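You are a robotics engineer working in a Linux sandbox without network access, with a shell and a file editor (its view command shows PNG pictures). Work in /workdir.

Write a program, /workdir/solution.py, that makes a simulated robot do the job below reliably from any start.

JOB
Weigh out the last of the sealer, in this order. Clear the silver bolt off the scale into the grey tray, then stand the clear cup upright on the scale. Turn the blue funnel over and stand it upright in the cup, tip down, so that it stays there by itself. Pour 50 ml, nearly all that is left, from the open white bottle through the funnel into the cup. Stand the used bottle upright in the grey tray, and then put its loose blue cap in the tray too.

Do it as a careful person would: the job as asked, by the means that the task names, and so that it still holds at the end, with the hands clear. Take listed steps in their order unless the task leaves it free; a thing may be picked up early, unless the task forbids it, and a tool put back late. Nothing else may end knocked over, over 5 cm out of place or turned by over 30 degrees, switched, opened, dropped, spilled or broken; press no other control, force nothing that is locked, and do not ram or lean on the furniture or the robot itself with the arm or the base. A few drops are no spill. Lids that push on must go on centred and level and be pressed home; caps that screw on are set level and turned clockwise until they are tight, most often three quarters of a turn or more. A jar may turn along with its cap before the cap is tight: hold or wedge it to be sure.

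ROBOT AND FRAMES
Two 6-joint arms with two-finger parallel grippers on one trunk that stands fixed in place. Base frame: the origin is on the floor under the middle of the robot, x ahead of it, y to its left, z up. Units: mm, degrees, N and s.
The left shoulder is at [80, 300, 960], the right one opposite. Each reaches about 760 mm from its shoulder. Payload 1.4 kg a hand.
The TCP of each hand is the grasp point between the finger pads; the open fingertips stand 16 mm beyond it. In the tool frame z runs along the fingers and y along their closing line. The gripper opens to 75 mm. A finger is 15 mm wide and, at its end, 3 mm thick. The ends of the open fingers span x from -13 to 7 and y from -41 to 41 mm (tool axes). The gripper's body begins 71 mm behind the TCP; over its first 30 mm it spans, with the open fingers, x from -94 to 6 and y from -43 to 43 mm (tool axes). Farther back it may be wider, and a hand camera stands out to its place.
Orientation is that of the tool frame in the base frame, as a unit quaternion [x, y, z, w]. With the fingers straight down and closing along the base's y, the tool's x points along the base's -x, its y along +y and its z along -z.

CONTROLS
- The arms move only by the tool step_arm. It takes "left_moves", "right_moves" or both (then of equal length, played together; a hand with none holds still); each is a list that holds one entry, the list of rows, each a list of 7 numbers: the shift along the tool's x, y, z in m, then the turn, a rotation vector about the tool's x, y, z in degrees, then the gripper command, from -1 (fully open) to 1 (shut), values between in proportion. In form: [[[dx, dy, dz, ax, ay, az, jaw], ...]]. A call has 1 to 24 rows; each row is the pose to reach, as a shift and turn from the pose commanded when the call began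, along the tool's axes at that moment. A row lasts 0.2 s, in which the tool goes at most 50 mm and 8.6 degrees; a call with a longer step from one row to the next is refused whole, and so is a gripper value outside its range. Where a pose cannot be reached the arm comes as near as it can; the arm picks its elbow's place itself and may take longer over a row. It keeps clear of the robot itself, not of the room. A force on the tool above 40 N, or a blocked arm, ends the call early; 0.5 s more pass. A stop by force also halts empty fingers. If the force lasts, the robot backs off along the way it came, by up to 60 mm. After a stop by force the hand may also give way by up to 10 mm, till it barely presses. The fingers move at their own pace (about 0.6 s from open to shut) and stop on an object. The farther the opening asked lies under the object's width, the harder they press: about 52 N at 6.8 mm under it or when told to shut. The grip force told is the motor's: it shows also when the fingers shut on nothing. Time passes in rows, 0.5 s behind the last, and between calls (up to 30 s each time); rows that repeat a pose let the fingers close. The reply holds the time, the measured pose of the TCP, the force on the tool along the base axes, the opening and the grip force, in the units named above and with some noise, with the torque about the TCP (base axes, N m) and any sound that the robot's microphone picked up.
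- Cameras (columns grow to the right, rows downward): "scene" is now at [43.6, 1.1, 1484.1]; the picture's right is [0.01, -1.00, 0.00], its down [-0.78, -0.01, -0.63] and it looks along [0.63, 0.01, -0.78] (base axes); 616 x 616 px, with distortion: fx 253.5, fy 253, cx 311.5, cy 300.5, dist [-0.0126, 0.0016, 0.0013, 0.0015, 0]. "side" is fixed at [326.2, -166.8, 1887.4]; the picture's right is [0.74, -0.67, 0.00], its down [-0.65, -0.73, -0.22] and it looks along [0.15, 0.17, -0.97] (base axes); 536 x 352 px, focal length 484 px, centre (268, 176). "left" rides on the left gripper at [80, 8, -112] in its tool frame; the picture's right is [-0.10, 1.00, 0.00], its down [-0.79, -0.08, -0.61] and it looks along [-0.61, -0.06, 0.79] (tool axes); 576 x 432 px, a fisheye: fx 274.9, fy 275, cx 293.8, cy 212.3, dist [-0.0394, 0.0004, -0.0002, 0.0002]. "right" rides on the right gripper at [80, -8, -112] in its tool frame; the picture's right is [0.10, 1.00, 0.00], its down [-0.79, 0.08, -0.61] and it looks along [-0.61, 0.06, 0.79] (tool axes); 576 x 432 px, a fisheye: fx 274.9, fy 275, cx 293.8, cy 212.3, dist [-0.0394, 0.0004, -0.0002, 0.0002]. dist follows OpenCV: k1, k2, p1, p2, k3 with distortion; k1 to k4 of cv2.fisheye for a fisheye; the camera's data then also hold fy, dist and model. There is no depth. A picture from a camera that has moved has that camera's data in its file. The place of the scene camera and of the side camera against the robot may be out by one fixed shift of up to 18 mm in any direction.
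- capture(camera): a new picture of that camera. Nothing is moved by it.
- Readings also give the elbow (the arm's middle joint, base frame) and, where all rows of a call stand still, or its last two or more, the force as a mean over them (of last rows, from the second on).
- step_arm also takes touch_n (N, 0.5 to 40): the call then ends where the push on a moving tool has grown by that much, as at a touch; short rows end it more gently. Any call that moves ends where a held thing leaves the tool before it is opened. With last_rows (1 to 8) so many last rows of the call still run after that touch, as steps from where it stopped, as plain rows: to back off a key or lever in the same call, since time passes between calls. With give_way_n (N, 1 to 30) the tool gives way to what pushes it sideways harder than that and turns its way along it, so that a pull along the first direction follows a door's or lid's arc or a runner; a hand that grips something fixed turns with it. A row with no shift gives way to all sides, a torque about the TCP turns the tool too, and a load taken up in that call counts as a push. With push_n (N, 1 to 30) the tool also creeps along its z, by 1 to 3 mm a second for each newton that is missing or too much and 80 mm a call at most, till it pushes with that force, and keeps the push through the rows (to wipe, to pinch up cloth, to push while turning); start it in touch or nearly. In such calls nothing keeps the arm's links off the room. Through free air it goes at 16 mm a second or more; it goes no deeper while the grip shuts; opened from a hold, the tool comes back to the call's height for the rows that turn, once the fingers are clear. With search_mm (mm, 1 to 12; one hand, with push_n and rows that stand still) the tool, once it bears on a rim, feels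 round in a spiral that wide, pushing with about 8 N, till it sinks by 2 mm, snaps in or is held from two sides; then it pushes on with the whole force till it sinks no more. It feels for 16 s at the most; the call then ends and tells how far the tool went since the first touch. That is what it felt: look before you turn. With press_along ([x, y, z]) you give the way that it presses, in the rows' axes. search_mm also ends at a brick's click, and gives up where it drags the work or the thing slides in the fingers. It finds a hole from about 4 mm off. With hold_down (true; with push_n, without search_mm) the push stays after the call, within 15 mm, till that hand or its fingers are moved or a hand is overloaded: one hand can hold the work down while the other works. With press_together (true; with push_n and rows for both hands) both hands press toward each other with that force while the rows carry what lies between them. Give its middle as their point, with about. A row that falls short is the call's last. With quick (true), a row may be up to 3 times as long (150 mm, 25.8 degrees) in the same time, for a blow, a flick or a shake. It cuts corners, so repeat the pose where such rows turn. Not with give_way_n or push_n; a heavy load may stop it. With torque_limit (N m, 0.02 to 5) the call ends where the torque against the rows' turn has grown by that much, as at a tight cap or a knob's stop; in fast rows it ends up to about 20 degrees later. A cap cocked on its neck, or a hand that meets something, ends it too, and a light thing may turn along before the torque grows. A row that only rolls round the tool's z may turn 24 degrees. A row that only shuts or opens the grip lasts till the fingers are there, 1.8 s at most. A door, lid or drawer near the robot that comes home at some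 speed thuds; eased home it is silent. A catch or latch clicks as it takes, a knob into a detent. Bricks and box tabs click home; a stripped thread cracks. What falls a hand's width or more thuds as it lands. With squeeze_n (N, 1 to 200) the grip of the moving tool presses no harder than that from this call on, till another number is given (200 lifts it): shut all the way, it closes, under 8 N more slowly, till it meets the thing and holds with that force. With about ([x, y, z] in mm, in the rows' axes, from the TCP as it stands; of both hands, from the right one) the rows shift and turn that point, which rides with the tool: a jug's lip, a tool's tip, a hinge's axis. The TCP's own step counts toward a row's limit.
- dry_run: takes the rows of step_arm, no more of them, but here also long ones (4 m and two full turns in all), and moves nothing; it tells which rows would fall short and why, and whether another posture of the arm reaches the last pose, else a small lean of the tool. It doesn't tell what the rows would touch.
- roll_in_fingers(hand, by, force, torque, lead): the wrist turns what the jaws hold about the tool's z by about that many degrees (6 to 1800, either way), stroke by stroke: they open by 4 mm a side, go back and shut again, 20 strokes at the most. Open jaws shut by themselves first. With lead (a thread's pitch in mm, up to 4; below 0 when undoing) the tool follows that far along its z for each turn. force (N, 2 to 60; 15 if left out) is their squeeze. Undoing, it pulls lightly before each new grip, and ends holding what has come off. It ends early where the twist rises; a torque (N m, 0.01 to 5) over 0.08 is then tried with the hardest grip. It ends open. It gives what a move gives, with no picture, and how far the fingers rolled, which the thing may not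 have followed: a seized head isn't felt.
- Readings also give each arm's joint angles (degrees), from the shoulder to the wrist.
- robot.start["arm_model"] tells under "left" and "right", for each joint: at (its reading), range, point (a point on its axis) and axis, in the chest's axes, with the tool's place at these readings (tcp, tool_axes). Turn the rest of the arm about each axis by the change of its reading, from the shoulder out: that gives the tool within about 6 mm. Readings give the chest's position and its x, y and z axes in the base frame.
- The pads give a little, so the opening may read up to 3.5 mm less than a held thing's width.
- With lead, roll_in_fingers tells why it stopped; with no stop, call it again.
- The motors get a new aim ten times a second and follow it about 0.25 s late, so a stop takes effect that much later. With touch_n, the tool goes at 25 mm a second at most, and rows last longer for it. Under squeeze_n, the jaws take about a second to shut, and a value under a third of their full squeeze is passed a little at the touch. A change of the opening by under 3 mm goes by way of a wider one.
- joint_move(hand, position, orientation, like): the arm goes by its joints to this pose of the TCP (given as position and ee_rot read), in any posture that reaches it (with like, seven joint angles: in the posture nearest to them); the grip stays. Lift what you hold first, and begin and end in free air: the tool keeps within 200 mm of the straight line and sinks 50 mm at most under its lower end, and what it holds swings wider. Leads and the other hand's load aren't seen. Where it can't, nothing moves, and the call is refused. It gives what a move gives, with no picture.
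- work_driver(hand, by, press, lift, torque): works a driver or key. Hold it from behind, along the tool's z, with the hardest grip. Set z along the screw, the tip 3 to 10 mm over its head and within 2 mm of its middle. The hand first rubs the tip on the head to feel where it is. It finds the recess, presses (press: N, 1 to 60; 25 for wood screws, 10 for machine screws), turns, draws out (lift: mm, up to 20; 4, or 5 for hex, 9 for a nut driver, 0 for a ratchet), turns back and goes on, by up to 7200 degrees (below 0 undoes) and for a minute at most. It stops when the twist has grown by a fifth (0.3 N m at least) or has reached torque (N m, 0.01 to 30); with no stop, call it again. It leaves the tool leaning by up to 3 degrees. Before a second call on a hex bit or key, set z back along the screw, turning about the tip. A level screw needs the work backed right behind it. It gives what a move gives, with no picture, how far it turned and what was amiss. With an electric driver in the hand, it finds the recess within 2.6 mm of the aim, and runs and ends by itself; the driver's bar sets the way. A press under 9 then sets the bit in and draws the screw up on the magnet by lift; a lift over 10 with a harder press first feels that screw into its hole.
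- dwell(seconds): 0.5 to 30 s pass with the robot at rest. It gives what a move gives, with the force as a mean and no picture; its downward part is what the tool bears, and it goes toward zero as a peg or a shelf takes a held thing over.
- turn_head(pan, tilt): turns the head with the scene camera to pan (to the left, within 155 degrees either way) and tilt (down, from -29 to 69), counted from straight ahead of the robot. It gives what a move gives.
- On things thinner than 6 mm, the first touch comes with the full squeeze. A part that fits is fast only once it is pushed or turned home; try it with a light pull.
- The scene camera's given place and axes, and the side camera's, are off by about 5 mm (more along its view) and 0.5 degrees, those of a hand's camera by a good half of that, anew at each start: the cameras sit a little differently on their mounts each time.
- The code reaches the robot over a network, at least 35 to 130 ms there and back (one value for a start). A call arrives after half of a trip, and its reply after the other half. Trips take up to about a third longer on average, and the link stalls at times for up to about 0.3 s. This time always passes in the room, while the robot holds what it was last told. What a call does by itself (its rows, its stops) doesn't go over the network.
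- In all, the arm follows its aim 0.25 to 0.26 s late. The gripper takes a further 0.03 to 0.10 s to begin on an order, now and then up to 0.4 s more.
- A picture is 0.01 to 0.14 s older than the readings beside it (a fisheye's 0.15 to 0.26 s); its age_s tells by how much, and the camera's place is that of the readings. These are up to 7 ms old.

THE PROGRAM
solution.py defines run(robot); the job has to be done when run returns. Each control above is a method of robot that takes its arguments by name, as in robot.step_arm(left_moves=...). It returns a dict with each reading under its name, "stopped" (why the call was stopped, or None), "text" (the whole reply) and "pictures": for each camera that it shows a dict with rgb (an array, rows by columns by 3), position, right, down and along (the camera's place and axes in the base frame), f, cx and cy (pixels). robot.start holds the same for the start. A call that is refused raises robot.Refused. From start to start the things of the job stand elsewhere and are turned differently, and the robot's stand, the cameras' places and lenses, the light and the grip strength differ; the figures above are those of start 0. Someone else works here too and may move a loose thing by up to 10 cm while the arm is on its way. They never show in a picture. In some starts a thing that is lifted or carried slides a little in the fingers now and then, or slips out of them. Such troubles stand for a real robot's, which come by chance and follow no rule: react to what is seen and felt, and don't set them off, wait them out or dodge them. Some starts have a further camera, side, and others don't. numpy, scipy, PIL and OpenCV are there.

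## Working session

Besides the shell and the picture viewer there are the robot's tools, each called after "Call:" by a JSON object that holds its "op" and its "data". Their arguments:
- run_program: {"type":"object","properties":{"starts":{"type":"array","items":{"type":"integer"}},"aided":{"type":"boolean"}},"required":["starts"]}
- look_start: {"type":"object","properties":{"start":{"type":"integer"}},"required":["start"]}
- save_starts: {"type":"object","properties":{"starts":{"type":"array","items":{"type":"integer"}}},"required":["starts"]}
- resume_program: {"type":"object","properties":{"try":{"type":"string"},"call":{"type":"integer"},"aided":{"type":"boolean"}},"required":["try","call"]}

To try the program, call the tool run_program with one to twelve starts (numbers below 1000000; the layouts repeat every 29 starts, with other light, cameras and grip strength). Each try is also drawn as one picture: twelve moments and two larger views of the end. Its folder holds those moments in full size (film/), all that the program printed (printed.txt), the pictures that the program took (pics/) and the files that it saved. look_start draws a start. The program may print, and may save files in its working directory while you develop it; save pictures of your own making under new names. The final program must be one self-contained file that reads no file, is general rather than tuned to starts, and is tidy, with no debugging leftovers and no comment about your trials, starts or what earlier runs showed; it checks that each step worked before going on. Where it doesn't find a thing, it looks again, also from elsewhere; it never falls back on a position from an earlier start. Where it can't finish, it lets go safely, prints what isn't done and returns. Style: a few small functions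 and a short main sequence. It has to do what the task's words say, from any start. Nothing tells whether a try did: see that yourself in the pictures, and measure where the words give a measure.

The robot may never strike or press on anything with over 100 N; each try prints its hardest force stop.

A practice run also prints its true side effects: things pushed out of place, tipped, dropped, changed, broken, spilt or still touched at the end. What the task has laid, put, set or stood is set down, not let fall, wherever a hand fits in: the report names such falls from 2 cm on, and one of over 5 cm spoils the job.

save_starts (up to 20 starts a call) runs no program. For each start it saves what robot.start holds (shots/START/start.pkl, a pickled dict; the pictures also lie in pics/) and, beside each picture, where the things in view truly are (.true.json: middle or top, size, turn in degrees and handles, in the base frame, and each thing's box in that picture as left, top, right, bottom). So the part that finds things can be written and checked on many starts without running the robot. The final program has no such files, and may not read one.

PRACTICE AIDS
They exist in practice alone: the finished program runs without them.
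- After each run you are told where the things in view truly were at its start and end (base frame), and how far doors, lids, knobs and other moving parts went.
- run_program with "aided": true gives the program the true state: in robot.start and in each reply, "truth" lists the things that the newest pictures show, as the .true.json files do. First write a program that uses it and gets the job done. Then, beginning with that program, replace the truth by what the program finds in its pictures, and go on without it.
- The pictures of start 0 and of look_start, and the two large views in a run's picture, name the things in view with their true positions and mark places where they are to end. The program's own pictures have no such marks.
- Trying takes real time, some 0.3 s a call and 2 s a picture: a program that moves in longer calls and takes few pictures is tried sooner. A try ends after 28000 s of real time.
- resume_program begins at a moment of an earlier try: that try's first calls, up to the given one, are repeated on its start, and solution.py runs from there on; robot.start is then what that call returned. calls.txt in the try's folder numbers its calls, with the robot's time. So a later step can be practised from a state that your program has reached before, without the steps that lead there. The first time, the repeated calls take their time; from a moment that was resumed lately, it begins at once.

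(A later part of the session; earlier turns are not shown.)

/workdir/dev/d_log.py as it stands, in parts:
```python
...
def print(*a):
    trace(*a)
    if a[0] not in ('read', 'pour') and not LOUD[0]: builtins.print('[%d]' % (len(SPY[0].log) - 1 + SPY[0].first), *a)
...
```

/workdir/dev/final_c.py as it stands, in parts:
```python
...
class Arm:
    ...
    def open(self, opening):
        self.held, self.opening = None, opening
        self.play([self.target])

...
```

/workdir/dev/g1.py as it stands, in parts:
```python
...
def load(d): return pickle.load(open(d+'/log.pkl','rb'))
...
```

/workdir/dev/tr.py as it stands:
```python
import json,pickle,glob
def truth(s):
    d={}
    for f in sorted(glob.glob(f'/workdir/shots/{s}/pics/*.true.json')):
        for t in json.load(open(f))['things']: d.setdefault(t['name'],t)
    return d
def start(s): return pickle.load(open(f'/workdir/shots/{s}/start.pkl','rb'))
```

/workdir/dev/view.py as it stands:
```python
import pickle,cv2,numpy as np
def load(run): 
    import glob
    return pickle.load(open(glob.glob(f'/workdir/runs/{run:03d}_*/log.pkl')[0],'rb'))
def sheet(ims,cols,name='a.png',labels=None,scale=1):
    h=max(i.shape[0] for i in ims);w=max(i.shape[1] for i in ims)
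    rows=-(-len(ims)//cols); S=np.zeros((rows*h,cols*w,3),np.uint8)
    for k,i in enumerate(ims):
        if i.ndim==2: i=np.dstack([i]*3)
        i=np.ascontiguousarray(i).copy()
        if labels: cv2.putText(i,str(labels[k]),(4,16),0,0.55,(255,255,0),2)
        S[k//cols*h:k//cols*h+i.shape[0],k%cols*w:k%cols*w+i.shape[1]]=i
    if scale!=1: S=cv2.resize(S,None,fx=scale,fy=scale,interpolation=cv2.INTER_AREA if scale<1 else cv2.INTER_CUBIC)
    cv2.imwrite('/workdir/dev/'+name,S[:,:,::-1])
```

```bash
cd /workdir; python3 - <<'E'
import json,glob,numpy as np
for st in (339,341):
    print(st)
    fs=sorted(glob.glob(f'runs/032_start{st}/pics/*_right.json'))
    for f in fs[-36 if st==339 else -14:]:
        j=json.load(open(f))
        a=np.array(j['along'])
        print(f.split('/')[-1], np.round(j['position']), round(np.degrees(np.arctan2(j['right'][1],j['right'][0]))))
E
cat dev/mock.py | head -80
```

```text
339
345_right.json [ 528. -116. 1129.] -130
365_right.json [ 424. -332.  916.] 87
375_right.json [ 372. -326.  922.] 87
382_right.json [ 249. -166. 1009.] 131
385_right.json [ 252. -167.  928.] 132
388_right.json [ 265. -161.  890.] 132
397_right.json [ 446. -260.  945.] 101
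400_right.json [ 442. -227.  947.] 87
403_right.json [ 443. -258.  946.] 101
406_right.json [ 442. -227.  948.] 86
409_right.json [ 444. -259.  945.] 102
414_right.json [ 444. -259.  945.] 102
420_right.json [ 444. -260. 1005.] 101
423_right.json [ 444. -260.  949.] 101
426_right.json [ 442. -227.  948.] 86
429_right.json [ 443. -258.  945.] 101
432_right.json [ 442. -227.  949.] 86
435_right.json [ 444. -258.  946.] 101
440_right.json [ 444. -258.  946.] 101
446_right.json [ 445. -258. 1002.] 101
449_right.json [ 444. -259.  950.] 101
452_right.json [ 443. -226.  949.] 86
455_right.json [ 443. -258.  945.] 101
458_right.json [ 443. -227.  950.] 86
461_right.json [ 443. -258.  945.] 101
466_right.json [ 443. -258.  945.] 101
472_right.json [ 444. -258. 1009.] 101
475_right.json [ 444. -259.  948.] 101
478_right.json [ 441. -226.  948.] 86
481_right.json [ 443. -258.  945.] 101
484_right.json [ 443. -226.  950.] 86
487_right.json [ 443. -258.  945.] 101
492_right.json [ 443. -258.  945.] 101
498_right.json [ 443. -259. 1005.] 101
501_right.json [ 444. -259.  948.] 101
509_right.json [ 420. -261.  975.] 101
341
335_right.json [ 514. -191.  915.] 107
343_right.json [ 460. -204.  910.] 107
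349_right.json [ 284. -126.  989.] 131
352_right.json [ 287. -127.  909.] 131
355_right.json [ 306. -116.  876.] 131
363_right.json [ 467. -272.  932.] 99
366_right.json [ 478. -237.  933.] 85
369_right.json [ 467. -271.  931.] 100
372_right.json [ 480. -238.  935.] 85
375_right.json [ 467. -272.  930.] 100
380_right.json [ 467. -272.  930.] 100
385_right.json [ 480. -236.  934.] 85
388_right.json [ 467. -271.  931.] 100
396_right.json [ 438. -276.  956.] 100
import glob,sys,time
exec(compile(''.join(open(f).read() for f in sorted(glob.glob('p[0-9]_*.py'))),'sol','exec'))
from tr import *
np.set_printoptions(precision=0,suppress=True,linewidth=200)
NAMES={scale:'kitchen scale',tray:'scrap tray',funnel:'funnel',bottle:'laminate sealer bottle',cap:'lid',cup:'mixing cup',bolt:'bolt'}
def tpose(t):
    T=pose([*t["centre"][:2], t["foot_top_z"][0]], turn("z", t["yaw"])) @ pose([-10.5 * (t["name"] == "funnel"), 0, 0])
    return T@pose((-29,0,8.5),turn('y',90)) if t['name']=='bolt' else T
class Mock:
    class Refused(Exception): pass
    def __init__(s,n):
        s.start=start(n); s.n=n; s.T={c:pose(s.start[c+'_position'],Rotation.from_quat(s.start[c+'_ee_rot']).as_matrix()) for c in ('left','right')}; s.gap={'left':75,'right':75}; s.calls=0; s.rows=0; s.minslack=99
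    def reply(s):
        r={'stopped':None,'text':''}
        for c,T in s.T.items(): r.update({c+'_position':T[:3,3].copy(),c+'_ee_rot':Rotation.from_matrix(T[:3,:3]).as_quat(),c+'_finger_gap':s.gap[c],c+'_ft_force':[0,0,0]})
        return r
    def step_arm(s,left_moves=None,right_moves=None,**k):
        c='left' if left_moves else 'right'; rows=np.array((left_moves or right_moves)[0]); T0=P=s.T[c]; s.calls+=1; s.rows+=len(rows)
        for r in rows:
            T=T0@moved(np.eye(4),r[:3]*1000,r[3:6]); d,a=between(P,T); assert size(d)<50 and size(a)<8.6,(d,a); P=T
            arm=getattr(B[0],c); sl=arm.slack(T)
            if sl<-1: print('   slack',c,sl,T[:3,3])
            if arm.held is bottle and hasattr(s,'tilts'): s.tilts.append(tilt(T@inv(arm.grip)))
        s.T[c]=T; s.gap[c]=(1-r[6])*37.5 if r[6]<1 else s.gap[c]
        return s.reply()
    def dwell(s,seconds): return s.reply()
    def turn_head(s,**k): return s.reply()
B=[None]
def wake(self):
    B[0]=self
    for arm in self.arms: arm.follow([arm.T, moved(arm.T, UP * 45, (0, -4, 0)), pose((*arm.T[:2, 3], 1060), aim(0, 65)), self.rest_pose(arm)], 35)
    tt=truth(self.robot.n)
    for t in THINGS: t.T,t.lost=tpose(tt[NAMES[t]]),False
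    for box, offset in KEEP_OUT.items(): box.T = pose(scale.T[:3, 3] + offset)
Bench.wake=wake; Bench.look=lambda s,a,*w:None; search=lambda t,*a:not setattr(t,'lost',False); Bench.survey=lambda s:(s.park(),setattr(funnel,'lost',False)); Bench.overview=lambda s:None; Arm.view=lambda s:None
def look_(s,arm,*w):
    if s.right.held is not bottle: return
    v=View(arm.robot.start['pictures'][arm.side]); v.T=arm.T@arm.mount; v.side=arm.side; return arm.unveil(v)
Bench.look=look_
def read_display(v):
    digits.T=scale.T; e=v.T[:3,3]-put(scale.T,(*DISPLAY,18)); o=(in_sight(v,digits)[1],size(e),np.degrees(np.arcsin(e[2]/size(e))))
    g=int(42+np.interp(tilt(bottle.T),[94.5,98,101,104,107,116],[0,25,38,47,52,59])); g=B[0].robot.g=max(g,getattr(B[0].robot,'g',0)); ok=o[0]==1 and o[1]<480
    s=v.side[0].upper()+'%.1f/%.0f/%.0f'%o
    if (g>=92 or not ok and v.side=='left') and s not in OUT: OUT.append(s)
    return g if ok else None
oc=Arm.close_on
def close_on(s,thing,widths,squeeze):
    s.robot.gap[s.side]=np.mean(widths); oc(s,thing,widths,squeeze); OUT.append(f'{s.side[0]}:{thing.name} p{tilt(s.T)-90:.0f} w{s.gap:.0f} r{s.room(s.T,s.gap,ignore=[thing],landing=True):.0f} s{s.slack(s.T):.0f}')
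Arm.close_on=close_on
def why(arm,T,gap,ign,load=None):
    parts=arm.parts(T,gap); names='f1 f2 body wrist stalk cam link fore load'.split(); button.T = scale.T @ pose((*BUTTON, 0))
    if load: parts.append(put(load.T,load.skin))
    o=[(t.distance(p).min()+20*(t is scale and k%8<2),t.name,names[k]) for t in {*known(),*KEEP_OUT,button}-set(ign) for k,p in enumerate(parts)]
    return ','.join('%.0f %s-%s'%x for x in sorted(o)[:4] if x[0]<15)
oo=Arm.open
def open_(s,o):
    t=s.held; oo(s,o)
    if t: OUT.append(f'-> r{s.room(s.T,s.gap,ignore=[t],landing=True):.0f} s{s.slack(s.T):.0f}'+(str(put(inv(tray.T),middle(t))[:2]) +why(s,s.T,s.gap,[t],t) if on_top(tray,middle(t)) else '')+';')
Arm.open=open_
if __name__=='__main__':
  import builtins
  for n in eval(sys.argv[1]):
    OUT=[]; print=lambda *a:OUT.append(' '.join(str(round(x)) if isinstance(x,float) else str(x) for x in a)) if a[0]!='==' else None
    m=Mock(n); t0=time.time()
    try: run(m)
    except Trouble as e: OUT.append('TROUBLE '+str(e))
    builtins.print(n,' '.join(OUT),m.calls,m.rows,'%.0fs'%(time.time()-t0),flush=True)
```

```bash
cd /workdir; cat dev/build.py dev/ed.py; ls dev; cat dev/p2_things.py
```

```text
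import sys,glob,base64
s=''.join(open(f).read() for f in sorted(glob.glob('/workdir/dev/p[0-9]_*.py')))
a=sys.argv[1:]
if a!=['final']:
    s+=open('/workdir/dev/d_log.py').read()
    if a:
        r,_,n=a[0].partition('.')
        st=open(glob.glob(f'/workdir/runs/{int(r):03d}_start{n or "*"}/state_{a[1]}.pkl')[0],'rb').read()
        import pickle; print('call',pickle.loads(st)['call'])
        steps=[x for x in a[2:] if not x.endswith('.py')] or a[1:2]
        for x in a[2:]:
            if x.endswith('.py'): s+=open(x).read()
        s+=f'\nRESUME = ({base64.b64encode(st)!r}, {steps!r})\n'
open('/workdir/solution.py','w').write(s)
def sub(f,*pairs):
    s=open('/workdir/dev/'+f).read()
    for a,b in zip(pairs[::2],pairs[1::2]):
        assert s.count(a)==1,(s.count(a),a)
        s=s.replace(a,b)
    open('/workdir/dev/'+f,'w').write(s)
def swap(f,start,end,new):
    s=open('/workdir/dev/'+f).read()
    assert s.count(start)==1,start
    i=s.index(start); j=s.index(end,i+1) if end else len(s)
    open('/workdir/dev/'+f,'w').write(s[:i]+new+s[j:])
Ts4.pkl
a.png
b.png
b1.py
b2.py
bb.py
bd.py
bs
build.py
bv1.py
bz.py
c1.py
c2.py
c3.py
c4.py
d_log.py
ds
dsl.py
dz.py
e1.py
e2.py
e3.pkl
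e3.py
ed.py
ev.py
f1.py
ff.py
ff2.py
final_a.py
final_b.py
final_c.py
fo.py
fv.py
g1.py
g2.py
g3.py
g4.py
g5.py
geo.py
h0.py
h1.pkl
h1.py
h2.py
h3.py
h4.py
h4_0.pkl
h4_1.pkl
h4s.py
hb.py
j1.py
j2.py
j3.py
j4.py
j5.py
k1.py
k2.py
kin.py
loads.pkl
m2.py
m3.py
m4.py
m5.py
m6.py
m7.py
masks.pkl
mk.sh
mkb.py
mkds.py
mock.py
n1.py
n2.py
n3.py
n4.py
n5.py
n6.py
n7.py
n8.py
o1
o1.old
o2
o2.old
o3
o_a.txt
o_b.txt
old1
old2
old3
old4
old5
old6
ov.py
p1_geometry.py
p2_things.py
p3_vision.py
p4_arm.py
p5_look.py
p6_task.py
patches.pkl
pf.py
pr.py
pv.py
pz.py
q.py
r1.py
r2.py
r3.py
r4.py
r5.py
r6.py
r7.py
r8.py
rb.py
rect6.pkl
rp.py
s1.py
s2.py
s3.py
s4.py
sl.py
t1.py
t2.py
t3.py
tr.py
tx.py
v0.py
view.py
views.pkl
w1.py
w2.py
w3.py
w4.py
w5.py
w6.py
w7.py
w8.py
w9.py
wake.pkl
x1.py
x_body.py
x_collect.py
x_pour.py
x_slide.py
x_spill.py
xbase.py
y1.py
y2.py
y3.py

# ---------------------------------------------------------------- shapes of the things

# Kinds of edge: weights of the steps in brightness and in blueness toward the inside; 1 if either sign will do.
BLUE, NOT_BLUE, DARK, FAINT, ANY = (-.03, .15, 0), (.03, -.15, 0), (-.3, 0, 0), (-.8, 0, 0), (.4, 0, 1)


def edge(corners, kind, step=4.0):
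    """Rows of point, direction and kind along a line through corners that has the inside on its left."""
    corners = np.asarray(corners, float)
    run = np.r_[0, np.cumsum(size(np.diff(corners, axis=0)))]
    at = np.linspace(0, run[-1], int(run[-1] / step) + 2)
    at = (at[1:] + at[:-1]) / 2
    here, ahead = (np.array([np.interp(s, run, c) for c in corners.T]).T for s in (at, at + .01))
    return np.c_[here, (ahead - here) * 100, np.tile(kind, (len(at), 1))]


def ring(radius, height, kind, middle=(0, 0)):
    a = np.linspace(0, 2 * np.pi, 73)
    return edge(np.c_[middle[0] + radius * np.cos(a), middle[1] + radius * np.sin(a), height + 0 * a], kind)


def frame(width, length, radius, height, kind, middle=(0, 0)):
    corners = [(middle[0] + sx * (width / 2 - radius) + radius * np.cos(a),
                middle[1] + sy * (length / 2 - radius) + radius * np.sin(a), height)
               for k, (sx, sy) in enumerate([(1, 1), (-1, 1), (-1, -1), (1, -1)])
               for a in np.radians(90 * k + np.linspace(0, 90, 7))]
    return edge(corners + corners[:1], kind, 7.0)


def facing(rows, eye):
    """How far eye lies on the outer side of each piece of a level edge."""
    return np.cross(eye - rows[:, :3], rows[:, 3:6])[:, 2]


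class Thing:
    """A thing at pose T, with its origin under its middle and its z upward when it stands."""

    def __init__(self, name, height, marks):
        self.name, self.height, self.marks = name, height, list(marks)
        self.T, self.lost = None, True

    def outline(self, eye, T):
        """The edges that it would show at T to a camera at eye."""
        rows = np.vstack(self.marks + self.silhouette(put(inv(T), eye)))
        return np.c_[put(T, rows[:, :3]), rows[:, 3:6] @ T[:3, :3].T, rows[:, 6:]]

    def distance(self, points):
        """How far points lie outside it."""
        p = put(inv(self.T), points)
        beside, beyond = self.beside(p), np.maximum(-p[..., 2], p[..., 2] - self.height)
        return np.hypot(beside.clip(0), beyond.clip(0)) + np.maximum(beside, beyond).clip(None, 0)


class Box(Thing):
    def __init__(self, name, extent, marks=(), hollow=False):
        super().__init__(name, extent[2], marks)
        self.half, self.hollow = np.array(extent[:2]) / 2, hollow

    def beside(self, p):
        d = (abs(p[..., :2]) - self.half).max(-1)
        return abs(d + 2) - 2 if self.hollow else d

    def silhouette(self, eye):
        if not self.hollow:
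            return []
        foot, rim, brim = (frame(*2 * (self.half - inset), 6, z, kind)
                           for inset, z, kind in ((1.2, 1.7, DARK), (2.7, self.height, DARK), (1, self.height, ANY)))
        steep = (eye[2] - self.height) / 2
        return [foot[facing(foot, eye) > 120], rim[facing(rim, eye) < steep], brim[facing(brim, eye) > steep]]


class Round(Thing):
    """A solid of revolution with a profile of (radius, height); bands are rings seen on its near side only."""

    def __init__(self, name, profile, kind, marks=(), bands=()):
        super().__init__(name, profile[-1][1], marks)
        self.profile = np.array([(0, 0), *profile, (0, self.height)], float)
        self.kind, self.bands = kind, bands
        self.rings = [ring(r, h, kind) for r, h in profile]
        self.skin = np.vstack([ring(self.radius(h), h, kind)[::3, :3] for h in np.linspace(0, self.height, 9)])

    def radius(self, height):
        return np.interp(height, self.profile[1:-1, 1], self.profile[1:-1, 0])

    def beside(self, p):
        return size(p[..., :2]) - self.radius(p[..., 2])

    def silhouette(self, eye):
        rows = [b[facing(b, eye) > .2 * size(eye[:2])] for b in self.bands]
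        (r, h), (dr, dh) = self.profile[:-1].T, np.diff(self.profile, axis=0).T
        level = dh * r + dr * (eye[2] - h)
        for i, rim in enumerate(self.rings):
            toward = rim[:, :2] @ eye[:2] / r[i + 1]
            below, above = dh[i] * toward > level[i], dh[i + 1] * toward > level[i + 1]
            if dr[i] * dh[i + 1] > dh[i] * dr[i + 1]:
                rows += [rim[above & ~below], rim[below & ~above] * np.repeat([1, -1, 1], 3)]
            if abs(level[i]) < dh[i] * size(eye[:2]):
                for sign in (1, -1):
                    a = np.arctan2(eye[1], eye[0]) + sign * np.arccos(level[i] / (dh[i] * size(eye[:2])))
                    ends = [(s * np.cos(a), s * np.sin(a), z) for s, z in self.profile[i:i + 2][::sign]]
                    rows.append(edge(ends, self.kind))
        return rows


DISPLAY, BUTTON, LOGO = (0, -85.6), (55, -86), frame(42, 7, 1, 18, ANY, (0, 92))
TAB = [(58, -10.5, 1), (72, -10.5, 1), (77, -5.5, 1), (77, 5.5, 1), (72, 10.5, 1), (58, 10.5, 1)]
scale = Box("scale", (170, 220, 18),
            [frame(169, 219, 20, 18, ANY), frame(60, 23.5, 1, 18, ANY, DISPLAY), ring(9, 20, DARK, BUTTON)])
digits = Box("digits", (0, 0, 0), [frame(50, 19, 1, 18, DARK, DISPLAY)])
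button = Round("button", [(9, 0), (9, 21)], DARK)
tray = Box("tray", (200, 150, 45), hollow=True)
bolt = Round("bolt", [(9.3, 0), (9.3, 7), (5, 7.1), (5, 58)], FAINT)
cup = Round("cup", [(25.5, 0), (33.8, 70)], FAINT)
cap = Round("cap", [(16.7, 0), (16.7, 16)], BLUE)
funnel = Round("funnel", [(57.3, 0), (57.3, 6.2), (8.2, 71), (5.2, 125)], BLUE, [edge(TAB, (*BLUE[:2], 1), 3.0)])
bottle = Round("bottle", [(30, 0), (33, 4), (33, 117), (14.5, 146), (14, 168)], ANY, [ring(12.3, 168, DARK)],
               [ring(33.2, 82.8, BLUE), ring(33.2, 95.9, NOT_BLUE), ring(16.5, 147.5, BLUE), ring(15, 152, NOT_BLUE)])

THINGS = [scale, tray, funnel, bottle, cap, cup, bolt]
GRAMS = {bolt: 42, cup: 12, funnel: 30, bottle: 82}
# The machines along the back of the bench and the drop in front of it, with their places from the scale.
KEEP_OUT = {Box("spindle", (400, 1600, 140)): (365, 0, 0), Box("clamp", (400, 40, 135)): (295, -347, 0),
            Box("mould", (400, 600, 260)): (390, -420, 0), Box("drop", (400, 1600, 0)): (-435, 0, -12)}
FINGER_EDGE = np.array([(8, 54.7, -41.6), (8, 43.5, -14.6), (8, 38.8, 12.8), (8, 37.5, 12.8), (-6.5, 37.5, 14.6),
                        (-30, 38, -14.6), (-50.5, 39.3, -39.6)])
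open_fingers = Box("fingers", (0, 0, 0), [edge(FINGER_EDGE, DARK, 2), edge(FINGER_EDGE[::-1] * [1, -1, 1], DARK, 2)])


def known():
    return [thing for thing in THINGS if thing.T is not None]


def middle(thing):
    return put(thing.T, UP * thing.height / 2)


def on_top(box, place, margin=0):
    return (abs(put(inv(box.T), place)[:2]) < box.half - margin).all()


def rests(thing, box):
    """Whether a thing is on the scale, or in the tray."""
    return isinstance(thing, Round) and on_top(box, middle(thing)) and put(thing.T, thing.skin)[:, 2].min() < BENCH + 30


def off_limits(places):
    """Which places lie among the machines or beyond the front of the bench."""
    ahead = places[..., 0] - scale.T[0, 3]
    return (ahead < -235) | (ahead > 165)


def floor_at(place):
    """Height of what a thing at place would rest on."""
    return BENCH + max([0] + [z for box, z in ((scale, 18), (tray, 2.5)) if box.T is not None and on_top(box, place)])


def resting(thing, place, yaw):
    """Pose of a thing at rest at place: the bolt lies, the others stand."""
    T = pose((*place[:2], BENCH if thing in (scale, tray) else floor_at((*place[:2], BENCH))), turn("z", yaw))
    return T @ pose((-29, 0, 8.5), turn("y", 90)) if thing is bolt else T
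```

```bash
cd /workdir; for s in 336 338 341 342; do echo "== $s"; ls runs/032_start$s/pics | grep png | head -40 | sed 's/.png//' | tr '\n' ' '; echo; done; python3 - <<'E'
import json,glob,numpy as np
for st in (336,338,341,342):
    print(st)
    fs=sorted(glob.glob(f'/workdir/runs/032_start{st}/pics/*_right.json'))
    print('; '.join(f.split('/')[-1][:3]+str(np.round(json.load(open(f))['position']).astype(int)) for f in fs[:16]))
E
```

```text
== 336
000_left 000_right 000_scene 000_side 005_scene 008_left 010_right 011_scene 015_right 019_right 022_right 033_left 036_right 043_scene 045_left 047_right 051_right 055_right 058_right 071_right 081_right 088_right 091_right 095_right 107_right 121_right 124_scene 127_left 130_left 134_left 145_left 154_left 155_scene 158_scene 161_left 164_left 167_left 176_left 180_right 183_right 
== 338
000_left 000_right 000_scene 000_side 005_scene 008_left 010_right 011_scene 015_left 019_left 022_left 036_left 046_left 053_right 057_right 060_right 066_left 069_right 075_scene 077_left 079_right 083_right 086_right 090_right 102_right 114_right 118_scene 121_left 124_left 127_left 137_left 147_left 148_scene 151_scene 154_left 157_left 160_left 170_left 174_right 179_right 
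== 341
000_left 000_right 000_scene 000_side 005_scene 008_left 010_right 011_scene 015_right 019_right 022_right 033_left 036_right 043_scene 045_left 047_right 051_right 055_right 058_right 067_right 079_right 083_scene 086_left 089_left 093_left 101_left 111_left 112_scene 115_scene 118_left 121_left 125_left 134_left 137_right 141_right 149_right 155_right 158_right 161_right 171_scene 
== 342
000_left 000_right 000_scene 000_side 005_scene 008_left 010_right 011_scene 015_right 019_right 023_right 035_left 043_scene 045_left 047_right 051_right 054_right 058_right 070_right 079_right 083_scene 086_left 089_left 090_scene 093_left 096_left 100_left 101_scene 112_left 122_left 125_scene 128_left 131_left 134_left 145_left 149_right 156_right 168_right 174_right 177_right 
336
000[ 224 -308  996]; 010[ 234 -402 1141]; 015[488 -96 950]; 019[491 -99 876]; 022[516 -81 849]; 036[520 -74 846]; 047[ 241 -390 1140]; 051[ 516 -150  955]; 055[ 515 -158  877]; 058[ 535 -139  850]; 071[ 460 -106  907]; 081[ 422 -124  921]; 088[ 429 -122  955]; 091[ 432 -115  876]; 095[ 456 -102  848]; 107[ 554 -170  894]
338
000[ 318 -309  996]; 010[ 234 -400 1143]; 053[374  71 957]; 057[369  72 880]; 060[399  62 856]; 069[405  61 853]; 079[ 231 -396 1143]; 083[414  60 962]; 086[419  63 881]; 090[450  56 857]; 102[ 499 -183  935]; 114[ 468 -180  960]; 174[ 269   18 1034]; 179[ 289   28 1035]; 186[ 325   49 1026]; 193[ 499 -120 1022]
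341
000[ 226 -306  995]; 010[ 234 -399 1142]; 015[441  -6 962]; 019[446  -3 883]; 022[472   7 856]; 036[475  12 854]; 047[ 236 -401 1140]; 051[384  29 961]; 055[382  32 884]; 058[408  43 856]; 067[ 508 -162  919]; 079[ 470 -152  940]; 137[ 257   12 1040]; 141[ 274   22 1039]; 149[ 310   42 1031]; 155[ 503 -123 1029]
342
000[ 317 -308  996]; 010[ 234 -401 1144]; 015[423 -39 994]; 019[430 -43 916]; 023[453 -36 884]; 047[ 237 -404 1144]; 051[429 -52 994]; 054[434 -57 913]; 058[456 -52 882]; 070[ 439 -210  958]; 079[ 422 -196  988]; 149[ 269   13 1020]; 156[ 286   25 1017]; 168[ 321   46 1015]; 174[ 454 -154 1027]; 177[ 457 -148 1021]
```

```bash
cd /workdir/dev; python3 - <<'E'
import glob,cv2
from view import sheet
ims=[];lab=[]
for st,A in ((336,(19,22,36)),(338,(57,60,69)),(341,(19,22,36))):
    for a in A:
        ims.append(cv2.imread(glob.glob(f'/workdir/runs/032_start{st}/pics/{a:03d}_*.png')[0])[:,:,::-1]); lab.append(f'{st} {a}')
sheet(ims,3,labels=lab,scale=.85)
E
```

```text
(no output)
```

View /workdir/dev/a.png

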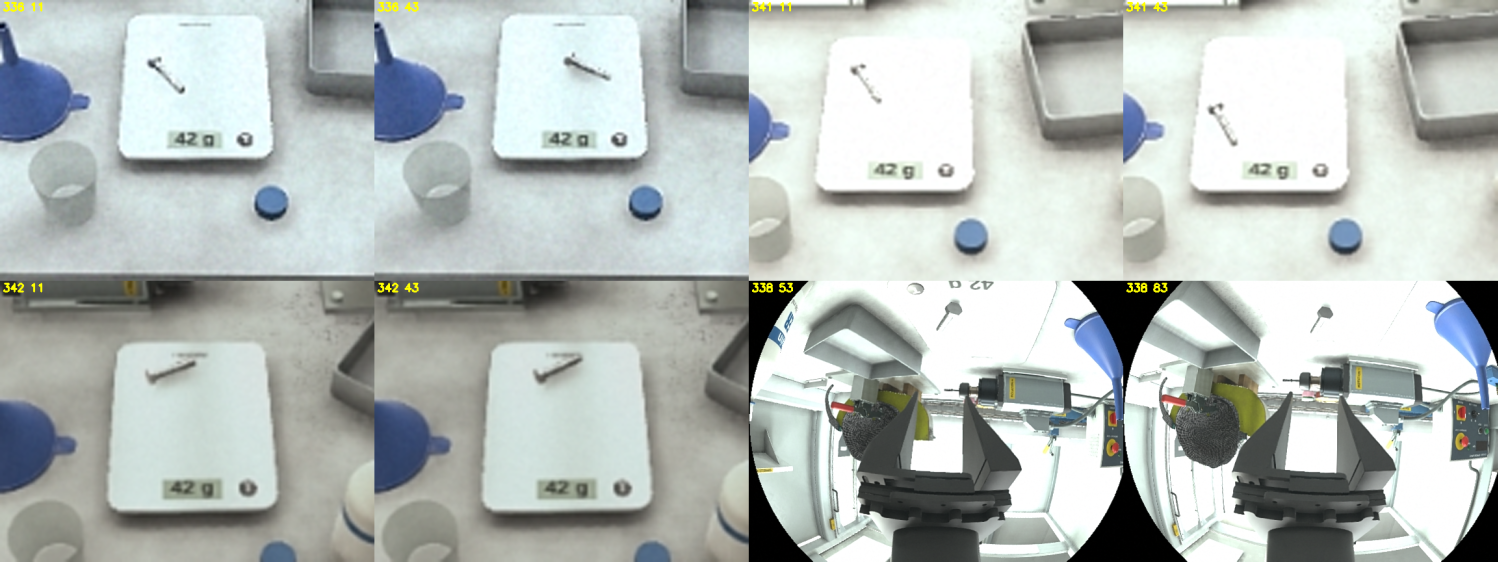

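```bash
cd /workdir/dev; python3 - <<'E'
import glob,cv2
from view import sheet
ims=[];lab=[]
for st,A in ((336,(11,43)),(341,(11,43)),(342,(11,43)),(338,(53,83))):
    for a in A:
        im=cv2.imread(glob.glob(f'/workdir/runs/032_start{st}/pics/{a:03d}_*.png')[0])[:,:,::-1]
        if im.shape[0]==616: im=cv2.resize(im[240:348,238:382],None,fx=4,fy=4,interpolation=cv2.INTER_CUBIC)
        ims.append(im); lab.append(f'{st} {a}')
sheet(ims,4,labels=lab,scale=.65)
E
sed -n 20,40p /workdir/runs/032_start342/calls.txt
```

```text
20 97.6 s step_arm
21 98.5 s step_arm
22 99.3 s step_arm
23 100.1 s step_arm
24 101.5 s step_arm
25 102.6 s dwell
26 104.0 s step_arm
27 105.2 s dwell
28 105.3 s capture
29 106.2 s step_arm
30 107.2 s dwell
31 108.7 s step_arm
32 111.8 s step_arm
33 115.9 s step_arm
34 117.1 s step_arm
35 117.2 s capture
36 118.4 s dwell
37 118.5 s capture
38 120.1 s dwell
39 120.2 s capture
40 150.8 s step_arm
```

View /workdir/dev/a.png

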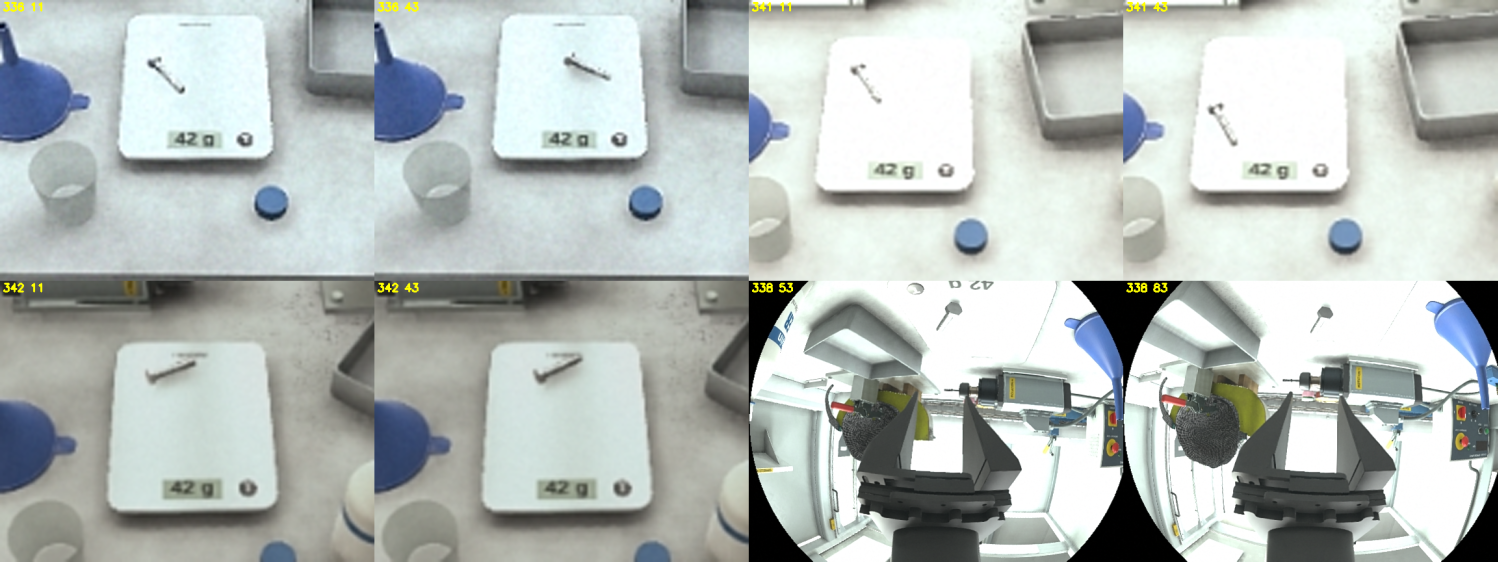

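```bash
cd /workdir/dev; cat p3_vision.py
```

```text
# ---------------------------------------------------------------- fitting outlines to pictures

class View:
    """A picture, with its camera at pose T (x right, y down, z ahead)."""

    def __init__(self, picture):
        self.lens, self.rgb = picture, picture["rgb"].astype(np.float32)
        axes = Rotation.from_matrix(np.array([picture["right"], picture["down"], picture["along"]]).T)
        self.T = pose(picture["position"], axes.as_matrix())
        white = np.percentile(self.rgb[::4, ::4], 85, axis=(0, 1)).clip(1)
        red, green, blue = np.moveaxis(self.rgb * 200 / white, 2, 0)
        self.tones = np.dstack([(red + green + blue) / 3, blue - red]).astype(np.float32)
        self.sharp, self.soft = (np.dstack(np.gradient(cv2.GaussianBlur(self.tones, (0, 0), s), axis=(1, 0))) * k
                                 for s, k in ((.9, 1), (1.8, 1.6)))
        v, u = np.indices(self.rgb.shape[:2])
        self.open = np.pad(np.hypot(u - picture["cx"], v - picture["cy"])[3:-3, 3:-3] < 289, 3).astype(np.uint8)
        self.glare = cv2.erode((self.rgb.min(2) > 245).astype(np.uint8), np.ones((5, 5)))

    def pixels(self, points, T=None):
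        c = self.lens
        x, y, z = np.moveaxis(put(inv(self.T if T is None else T), points), -1, 0)
        if c["model"] == "fisheye":
            r = np.hypot(x, y) + 1e-9
            angle = np.arctan2(r, z)
            k = angle * np.polyval([*c["dist"][::-1], 1], np.minimum(angle ** 2, 3)) / r
            x, y = x * k, y * k
        else:
            k1, k2, p1, p2, _ = c["dist"]
            x, y = (x / z.clip(1)).clip(-3, 3), (y / z.clip(1)).clip(-3, 3)
            r = x * x + y * y
            k = 1 + k1 * r + k2 * r * r + 2 * p1 * y + 2 * p2 * x
            x, y = x * k + p2 * r, y * k + p1 * r
        return np.stack([c["cx"] + c["f"] * x, c["cy"] + c["fy"] * y], -1) - .5

    def cover(self, image, points):
        """Blank the part of an image that a convex solid covers."""
        if (put(inv(self.T), points)[:, 2] > -30).all():
            hull = cv2.convexHull(self.pixels(points).round().astype(np.int32))
            cv2.fillConvexPoly(image, hull, 0)
            cv2.polylines(image, [hull], True, 0, 5)

    def trace(self, rows):
        """Pixels of outline rows and their normals toward the inside."""
        uv = self.pixels(rows[:, :3])
        du, dv = (self.pixels(rows[:, :3] + rows[:, 3:6]) - uv).T
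        return uv, np.c_[dv, -du] / (np.hypot(du, dv)[:, None] + 1e-9)

    def edges(self, slopes, uv, normals, rows):
        """At pixels uv (any number for each row): the step across the outline, and how well it fits (-1 to 1)."""
        g = sample(slopes, uv)
        gu, gv = g[..., 0] * rows[:, 6] + g[..., 1] * rows[:, 7], g[..., 2] * rows[:, 6] + g[..., 3] * rows[:, 7]
        across, along = gu * normals[:, 0] + gv * normals[:, 1], gu * normals[:, 1] - gv * normals[:, 0]
        across = np.where(rows[:, 8] > 0, abs(across), across)
        fit = (across.clip(0) ** 2 - along ** 2 * (.5 + rows[:, 8] / 2)) / (gu ** 2 + gv ** 2 + 1)
        return across, fit * sample(self.open, uv)


def sample(image, uv):
    return cv2.remap(image, uv.astype(np.float32), None, cv2.INTER_LINEAR)


def in_sight(view, thing):
    """The rows of a thing's outline that are in the picture and not hidden or lost in glare, and their share."""
    rows = thing.outline(view.T[:3, 3], thing.T)
    uv = view.pixels(rows[None, :, :3])
    pale = (rows[:, 8] > 0) | (thing is cup)
    seen = (sample(view.open, uv) > sample(view.glare, uv) * pale)[0]
    back = view.T[:3, 3] - rows[:, :3]
    far = size(back)
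    for other in set(known()) - {bolt} - ({thing} & {tray, cup}):
        nearest = ((middle(other) - rows[:, :3]) * back).sum(1) / far
        along = (nearest + np.linspace(-100, 100, 67 if other is tray else 23)[:, None]).clip(8, far)
        seen &= other.distance(rows[:, :3] + (along / far)[..., None] * back).min(0) > (-3 if other is thing else 0)
    return rows[seen], seen.mean()


def nearest_edges(view, rows, reach):
    """For each row: its pixel, its normal, how far along that the likeliest edge lies, and that edge's weight."""
    uv, normals = view.trace(rows)
    s = np.arange(-np.ceil(2.5 * reach), np.ceil(2.5 * reach) + .1, .5)
    step, fit = view.edges(view.sharp, uv + s[:, None, None] * normals, normals, rows)
    peaks = (step[1:-1] > step[:-2]) & (step[1:-1] >= step[2:])
    weight = peaks * fit[1:-1].clip(0) * np.exp(-.5 * (s[1:-1, None] / reach) ** 2)
    k, i = (weight * step[1:-1].clip(0) ** .2).argmax(0), np.arange(len(rows))
    a, b, c = step[(k - 1).clip(0), i], step[k + 1, i], step[(k + 3).clip(0, len(s) - 1), i]
    return uv, normals, s[k + 1] + .5 * np.clip((a - c) / np.minimum(a - 2 * b + c, -1e-6), -1, 1), weight[k, i]


def adjust(views, things, free, reaches=(4, 3, 2, 2, 1.5, 1, 1), expected=()):
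    """Move the views and things in free, each with its covariance, till the outlines lie on edges.

    Returns the covariance that each is left with.
    """
    expected = {**{x: x.T for x in free}, **dict(expected)}
    stiff = block_diag(*map(np.linalg.inv, free.values()))
    for reach in reaches:
        A, b = stiff.copy(), stiff @ np.concatenate([np.r_[between(x.T, expected[x])] for x in free])
        for view, thing in product(views, things):
            rows, _ = in_sight(view, thing)
            if not len(rows):
                continue
            uv, normals, off, weight = nearest_edges(view, rows, reach)
            push = np.stack([((view.pixels(rows[:, :3] + .1 * e) - uv) * normals).sum(1) * 10 for e in np.eye(3)], 1)
            J = np.hstack([np.c_[push, np.radians(np.cross(rows[:, :3] - x.T[:3, 3], push))]
                           * ((x is thing) - (x is view)) for x in free])
            weight *= size(np.diff(uv, axis=0, append=uv[:1])).clip(0, 4) / (16 * reach ** 2)
            A += J.T * weight @ J
            b += J.T * weight @ off
        for x, change in zip(free, np.linalg.solve(A, b).reshape(-1, 2, 3)):
            x.T = moved(x.T, *change)
    return {x: np.linalg.inv(A)[6 * k:6 * k + 6, 6 * k:6 * k + 6] for k, x in enumerate(free)}


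def align(view, things, doubt):
    """Find the pose of a camera, known up to the covariance doubt, by trying many and closing in on the best."""
    rows = np.vstack([in_sight(view, thing)[0] for thing in things])
    if len(rows) < 30:
        return
    worth, rows, guess = len(rows) / 4, rows[::len(rows) // 150 + 1], view.T
    uv, normals = view.trace(rows)
    root, chance = np.linalg.cholesky(doubt).T, np.random.default_rng(0)
    flow = np.array([view.pixels(rows[:, :3], moved(guess, *change.reshape(2, 3) / 4)) - uv for change in root]) * 4
    kept = np.zeros((100, 6))
    for scatter, each in ((1.4, int(np.clip(flow.var() * 5, 20, 300))), (.4, 40), (.15, 20), (.06, 10)):
        tried = (kept + scatter * chance.normal(size=(each, 100, 6))).reshape(-1, 6)
        fit = view.edges(view.soft, uv + np.tensordot(tried, flow, 1), normals, rows)[1].mean(1)
        kept = tried[np.argsort((tried ** 2).sum(1) / 2 - worth * fit)[:100]]
    view.T = moved(guess, *(kept[0] @ root).reshape(2, 3))
    adjust([view], things, {view: doubt}, (4, 3, 2, 1.5), {view: guess})


def support(views, thing):
    """How well pictures bear out the visible outline of a thing (0 to 1), and how much of it they show in all."""
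    fit = shown = 1e-9
    for view in views:
        rows, share = in_sight(view, thing)
        if share:
            fit, shown = fit + share * nearest_edges(view, rows, 1.3)[3].mean(), shown + share
    return fit / shown, shown


def scan(view, thing, poses, shifts):
    """The likeliest few poses of a thing among poses with shifts."""
    found = []
    for T in poses:
        rows = thing.outline(view.T[:3, 3], T)
        rows, slopes = rows[::len(rows) // 100 + 1], view.sharp if size((T - view.T)[:3, 3]) > 500 else view.soft
        fit = view.edges(slopes, view.pixels(rows[:, :3] + shifts[:, None]), view.trace(rows)[1], rows)[1].mean(1)
        fit -= thing is not scale and off_limits(T[:3, 3] + shifts)
        found.append((fit.max(), moved(T, shifts[fit.argmax()])))
    return [T for _, T in sorted(found, key=SCORE, reverse=True)[:5]]


SLIDING = spread((10, 10, 0), (0, 0, 15))


def best_fit(views, thing, poses, doubt=SLIDING, reaches=(4, 3, 2, 1.5, 1)):
    """Fit a thing from each of poses, leave it at the best, and tell how well that is borne out."""
    tried = []
    for thing.T in poses:
        adjust(views, [thing], {thing: doubt}, reaches)
        fit, shown = support(views, thing)
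        tried.append((fit * min(shown / .5, 1), thing.T))
    fit, thing.T = max(tried, key=SCORE)
    return fit


# ---------------------------------------------------------------- the bolt, too shiny to have a clear outline

CLOSE_UP = 230


def detail(view, distance):
    """A map of the picture: up to 1 where it has fine detail, down to -1 where it is calm, 0 at the other things."""
    tone = 200 * np.log(view.tones[..., 0] + 60)
    fine = abs(cv2.GaussianBlur(tone, (0, 0), .7) - cv2.GaussianBlur(tone, (0, 0), 1.8))
    fine = cv2.GaussianBlur(fine, (0, 0), 1.3 * max(1, CLOSE_UP / distance))
    grain = 3 * np.percentile(fine[view.open > 0], 35) + .6
    image = ((fine ** 2 - grain ** 2) / (fine ** 2 + grain ** 2) * view.open).astype(np.float32)
    for thing in set(known()) - {bolt}:
        if isinstance(thing, Round):
            solids = [np.vstack([thing.skin] + [rows[:, :3] for rows in thing.marks])]
        else:
            foot, top = (frame(*2 * thing.half, 14, z, ANY) for z in (0, thing.height))
            rows = np.vstack([top, foot[facing(foot, put(inv(thing.T), view.T[:3, 3])) > 0]])
            solids = [[row[:3] - 4 * row[3:6], row[:3] + 4 * row[3:6]] for row in rows]
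            solids += [rows[:, :3] for rows in (*scale.marks[1:], LOGO) if thing is scale]
        for solid in solids:
            view.cover(image, put(thing.T, solid))
    return image


def bolt_probes(view, T):
    """Points on the outline of the bolt at T, and around it and its mirror image: nine along each side and each end."""
    ray, axis = view.T[:3, 3] - put(T, UP * 29), T[:3, 2]
    pixel, ray = max(size(ray), CLOSE_UP) / view.lens["f"], ray / size(ray)
    broadside, end_on = size(np.cross(ray, axis)), abs(ray @ axis)
    side = np.cross(ray, axis) / broadside
    rim = [(z * axis, way, np.interp((z - 7) * broadside, (4 * end_on, 9 * end_on + 3), (9, 5)))
           for way in (side, -side) for z in np.linspace(3, 56, 9)]
    rim += [(z * axis + w * radius * side, sign * np.cross(side, ray), radius * end_on * np.sqrt(1 - w * w))
            for z, sign, radius in ((57, 1, 4), (0, -1, 8.5)) for w in np.linspace(-.8, .8, 9)]
    return T[:3, 3] + [point + (radius + beyond * pixel) * way + UP * sunk * min(way[2], 0)
                       for beyond, sunk in ((-1, 0), (7, 12)) for point, way, radius in rim]


def fit_bolt(views, places):
    """Leave the bolt at its likeliest pose near any of places, and tell how clearly the best picture shows it."""
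    images = [detail(view, size(view.T[:3, 3] - [*np.mean(places, 0), BENCH + 20])) for view in views]

    def likeliest(place, yaw, shifts):
        T, fits = resting(bolt, place, yaw), []
        for view, image in zip(views, images):
            uv = view.pixels(bolt_probes(view, T) + shifts[:, None])
            on, around = sample(image, uv).reshape(-1, 2, 4, 9).swapaxes(0, 1)
            contrast = (on - around - .3 * abs(on + around)).mean(2)
            fits.append(contrast @ (.12, .12, .08, .08) + .1 * contrast[:, :2].min(1))
        middles = put(T, UP * 29) + shifts
        total = np.dot([250 / size(view.T[:3, 3] - T[:3, 3]) for view in views], fits)
        total += 0 if bolt.lost else .06 * np.exp(-size(middles - middle(bolt)) / 10)
        total -= np.any([box.distance(middles) < 25 for box in KEEP_OUT], 0)
        return total.max(), middles[total.argmax()], yaw, np.max(fits, 0)[total.argmax()]

    rough = sorted((likeliest(place, yaw, square(24, 4)) for place in places for yaw in range(0, 360, 15)),
                   key=SCORE, reverse=True)
    _, place, yaw, fit = max((likeliest(place, yaw + by, square(5, 1)) for _, place, yaw, _ in rough[:5]
                              for by in range(-9, 10, 3)), key=SCORE)
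    bolt.T = resting(bolt, place, yaw)
    return fit


# ---------------------------------------------------------------- reading the scale

# The digits, the g and the minus of the scale's display, each as one stroke through points xy of a 10 by 10 grid.
SIGNS = ["40 11 13 05 28 39 59 88 96 93 81 50 30", "10 90 50 59 49 17", "17 18 49 59 88 87 85 22 00 90",
         "17 18 39 69 98 74 45 84 92 81 60 40 11 02", "70 89 79 03 02 92", "99 29 05 35 75 94 91 50 30 11 01",
         "88 69 49 28 17 03 21 40 60 81 93 94 65 35 13", "09 99 54 30",
         "45 16 18 39 69 88 96 55 24 02 11 40 60 91 93 84 55", "11 30 50 81 94 96 88 69 39 28 06 15 24 64 85",
         "11 20 70 91 93 99 59 29 18 06 14 33 63 95", "53 93"]


def strokes(image):
    """An image with its shading and glare evened out."""
    fine = image - cv2.GaussianBlur(image, (0, 0), 6)
    return fine / np.sqrt(cv2.GaussianBlur(fine ** 2, (0, 0), 18) + .02 * fine.var() + 1e-9)


@lru_cache(None)
def display_image(grams, blur):
    """What the display shows for a weight, at 3 pixels to the mm."""
    number = [("0123456789g-".index(sign), 12.1 * k, 0) for k, sign in enumerate(str(grams))]
    image = np.zeros((252, 648), np.float32)
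    for sign, x, y in number + [(10, 12.1 * len(number) + 6.4, -4.2)]:
        stroke = np.array([list(point) for point in SIGNS[sign].split()], float) * (.94, 1.49) + (x, y)
        stroke = (stroke - (6.05 * len(number) + 7.4 + 2.4 * (grams < 0), 4.6)) * (.93 if grams > 99 else 1)
        cv2.polylines(image, [(stroke * (12, -12) + (324, 126)).round().astype(np.int32)], False, -1, 28)
    return strokes(cv2.GaussianBlur(cv2.resize(image, None, None, .25, .25, cv2.INTER_AREA), (0, 0), blur))


def display_fits(view):
    """How well each weight matches what a picture shows at the scale's display, as (fit, grams), the best last."""
    y, x = np.mgrid[14:-14:-1 / 3, -31:31:1 / 3]
    uv = view.pixels(put(scale.T, np.dstack([x, y, 0 * x]) + (*DISPLAY, scale.height)))
    patch = strokes(cv2.remap(view.tones[..., 0], uv.astype(np.float32), None, cv2.INTER_CUBIC))
    return sorted((max(cv2.matchTemplate(patch, display_image(grams, blur), cv2.TM_CCOEFF_NORMED).max()
                       for blur in (2.2, 3.2, 4.5)), grams) for grams in range(-30, 130))


def read_display(view):
    """The weight that the scale shows in a picture, or None where that is not legible."""
    digits.T = scale.T
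    if in_sight(view, digits)[1] < 1:
        return None
    (rival, _), (fit, grams) = display_fits(view)[-2:]
    return grams if fit > max(.74, rival + .008) else None


def fit_scale(views, places):
    """Leave the scale at its likeliest pose near any of places, and tell how well that is borne out.

    The figures on its display tell it from other boxes, and the top edge of its front from the foot.
    """
    turned = [[resting(scale, place, yaw) for yaw in range(-138, -40, 8)] for place in places]
    rough = [(best_fit(views, scale, scan(views[0], scale, poses, square(49, 7))[:2]), scale.T) for poses in turned]
    tried = []
    for (_, T), back in product(sorted(rough, key=SCORE)[-6:], (0, 18)):
        outline = best_fit(views, scale, [T @ pose((0, back, 0))])
        tried.append(((outline + max(display_fits(view)[-1][0] for view in views)) / 2, scale.T))
    fit, scale.T = max(tried, key=SCORE)
    return fit
```

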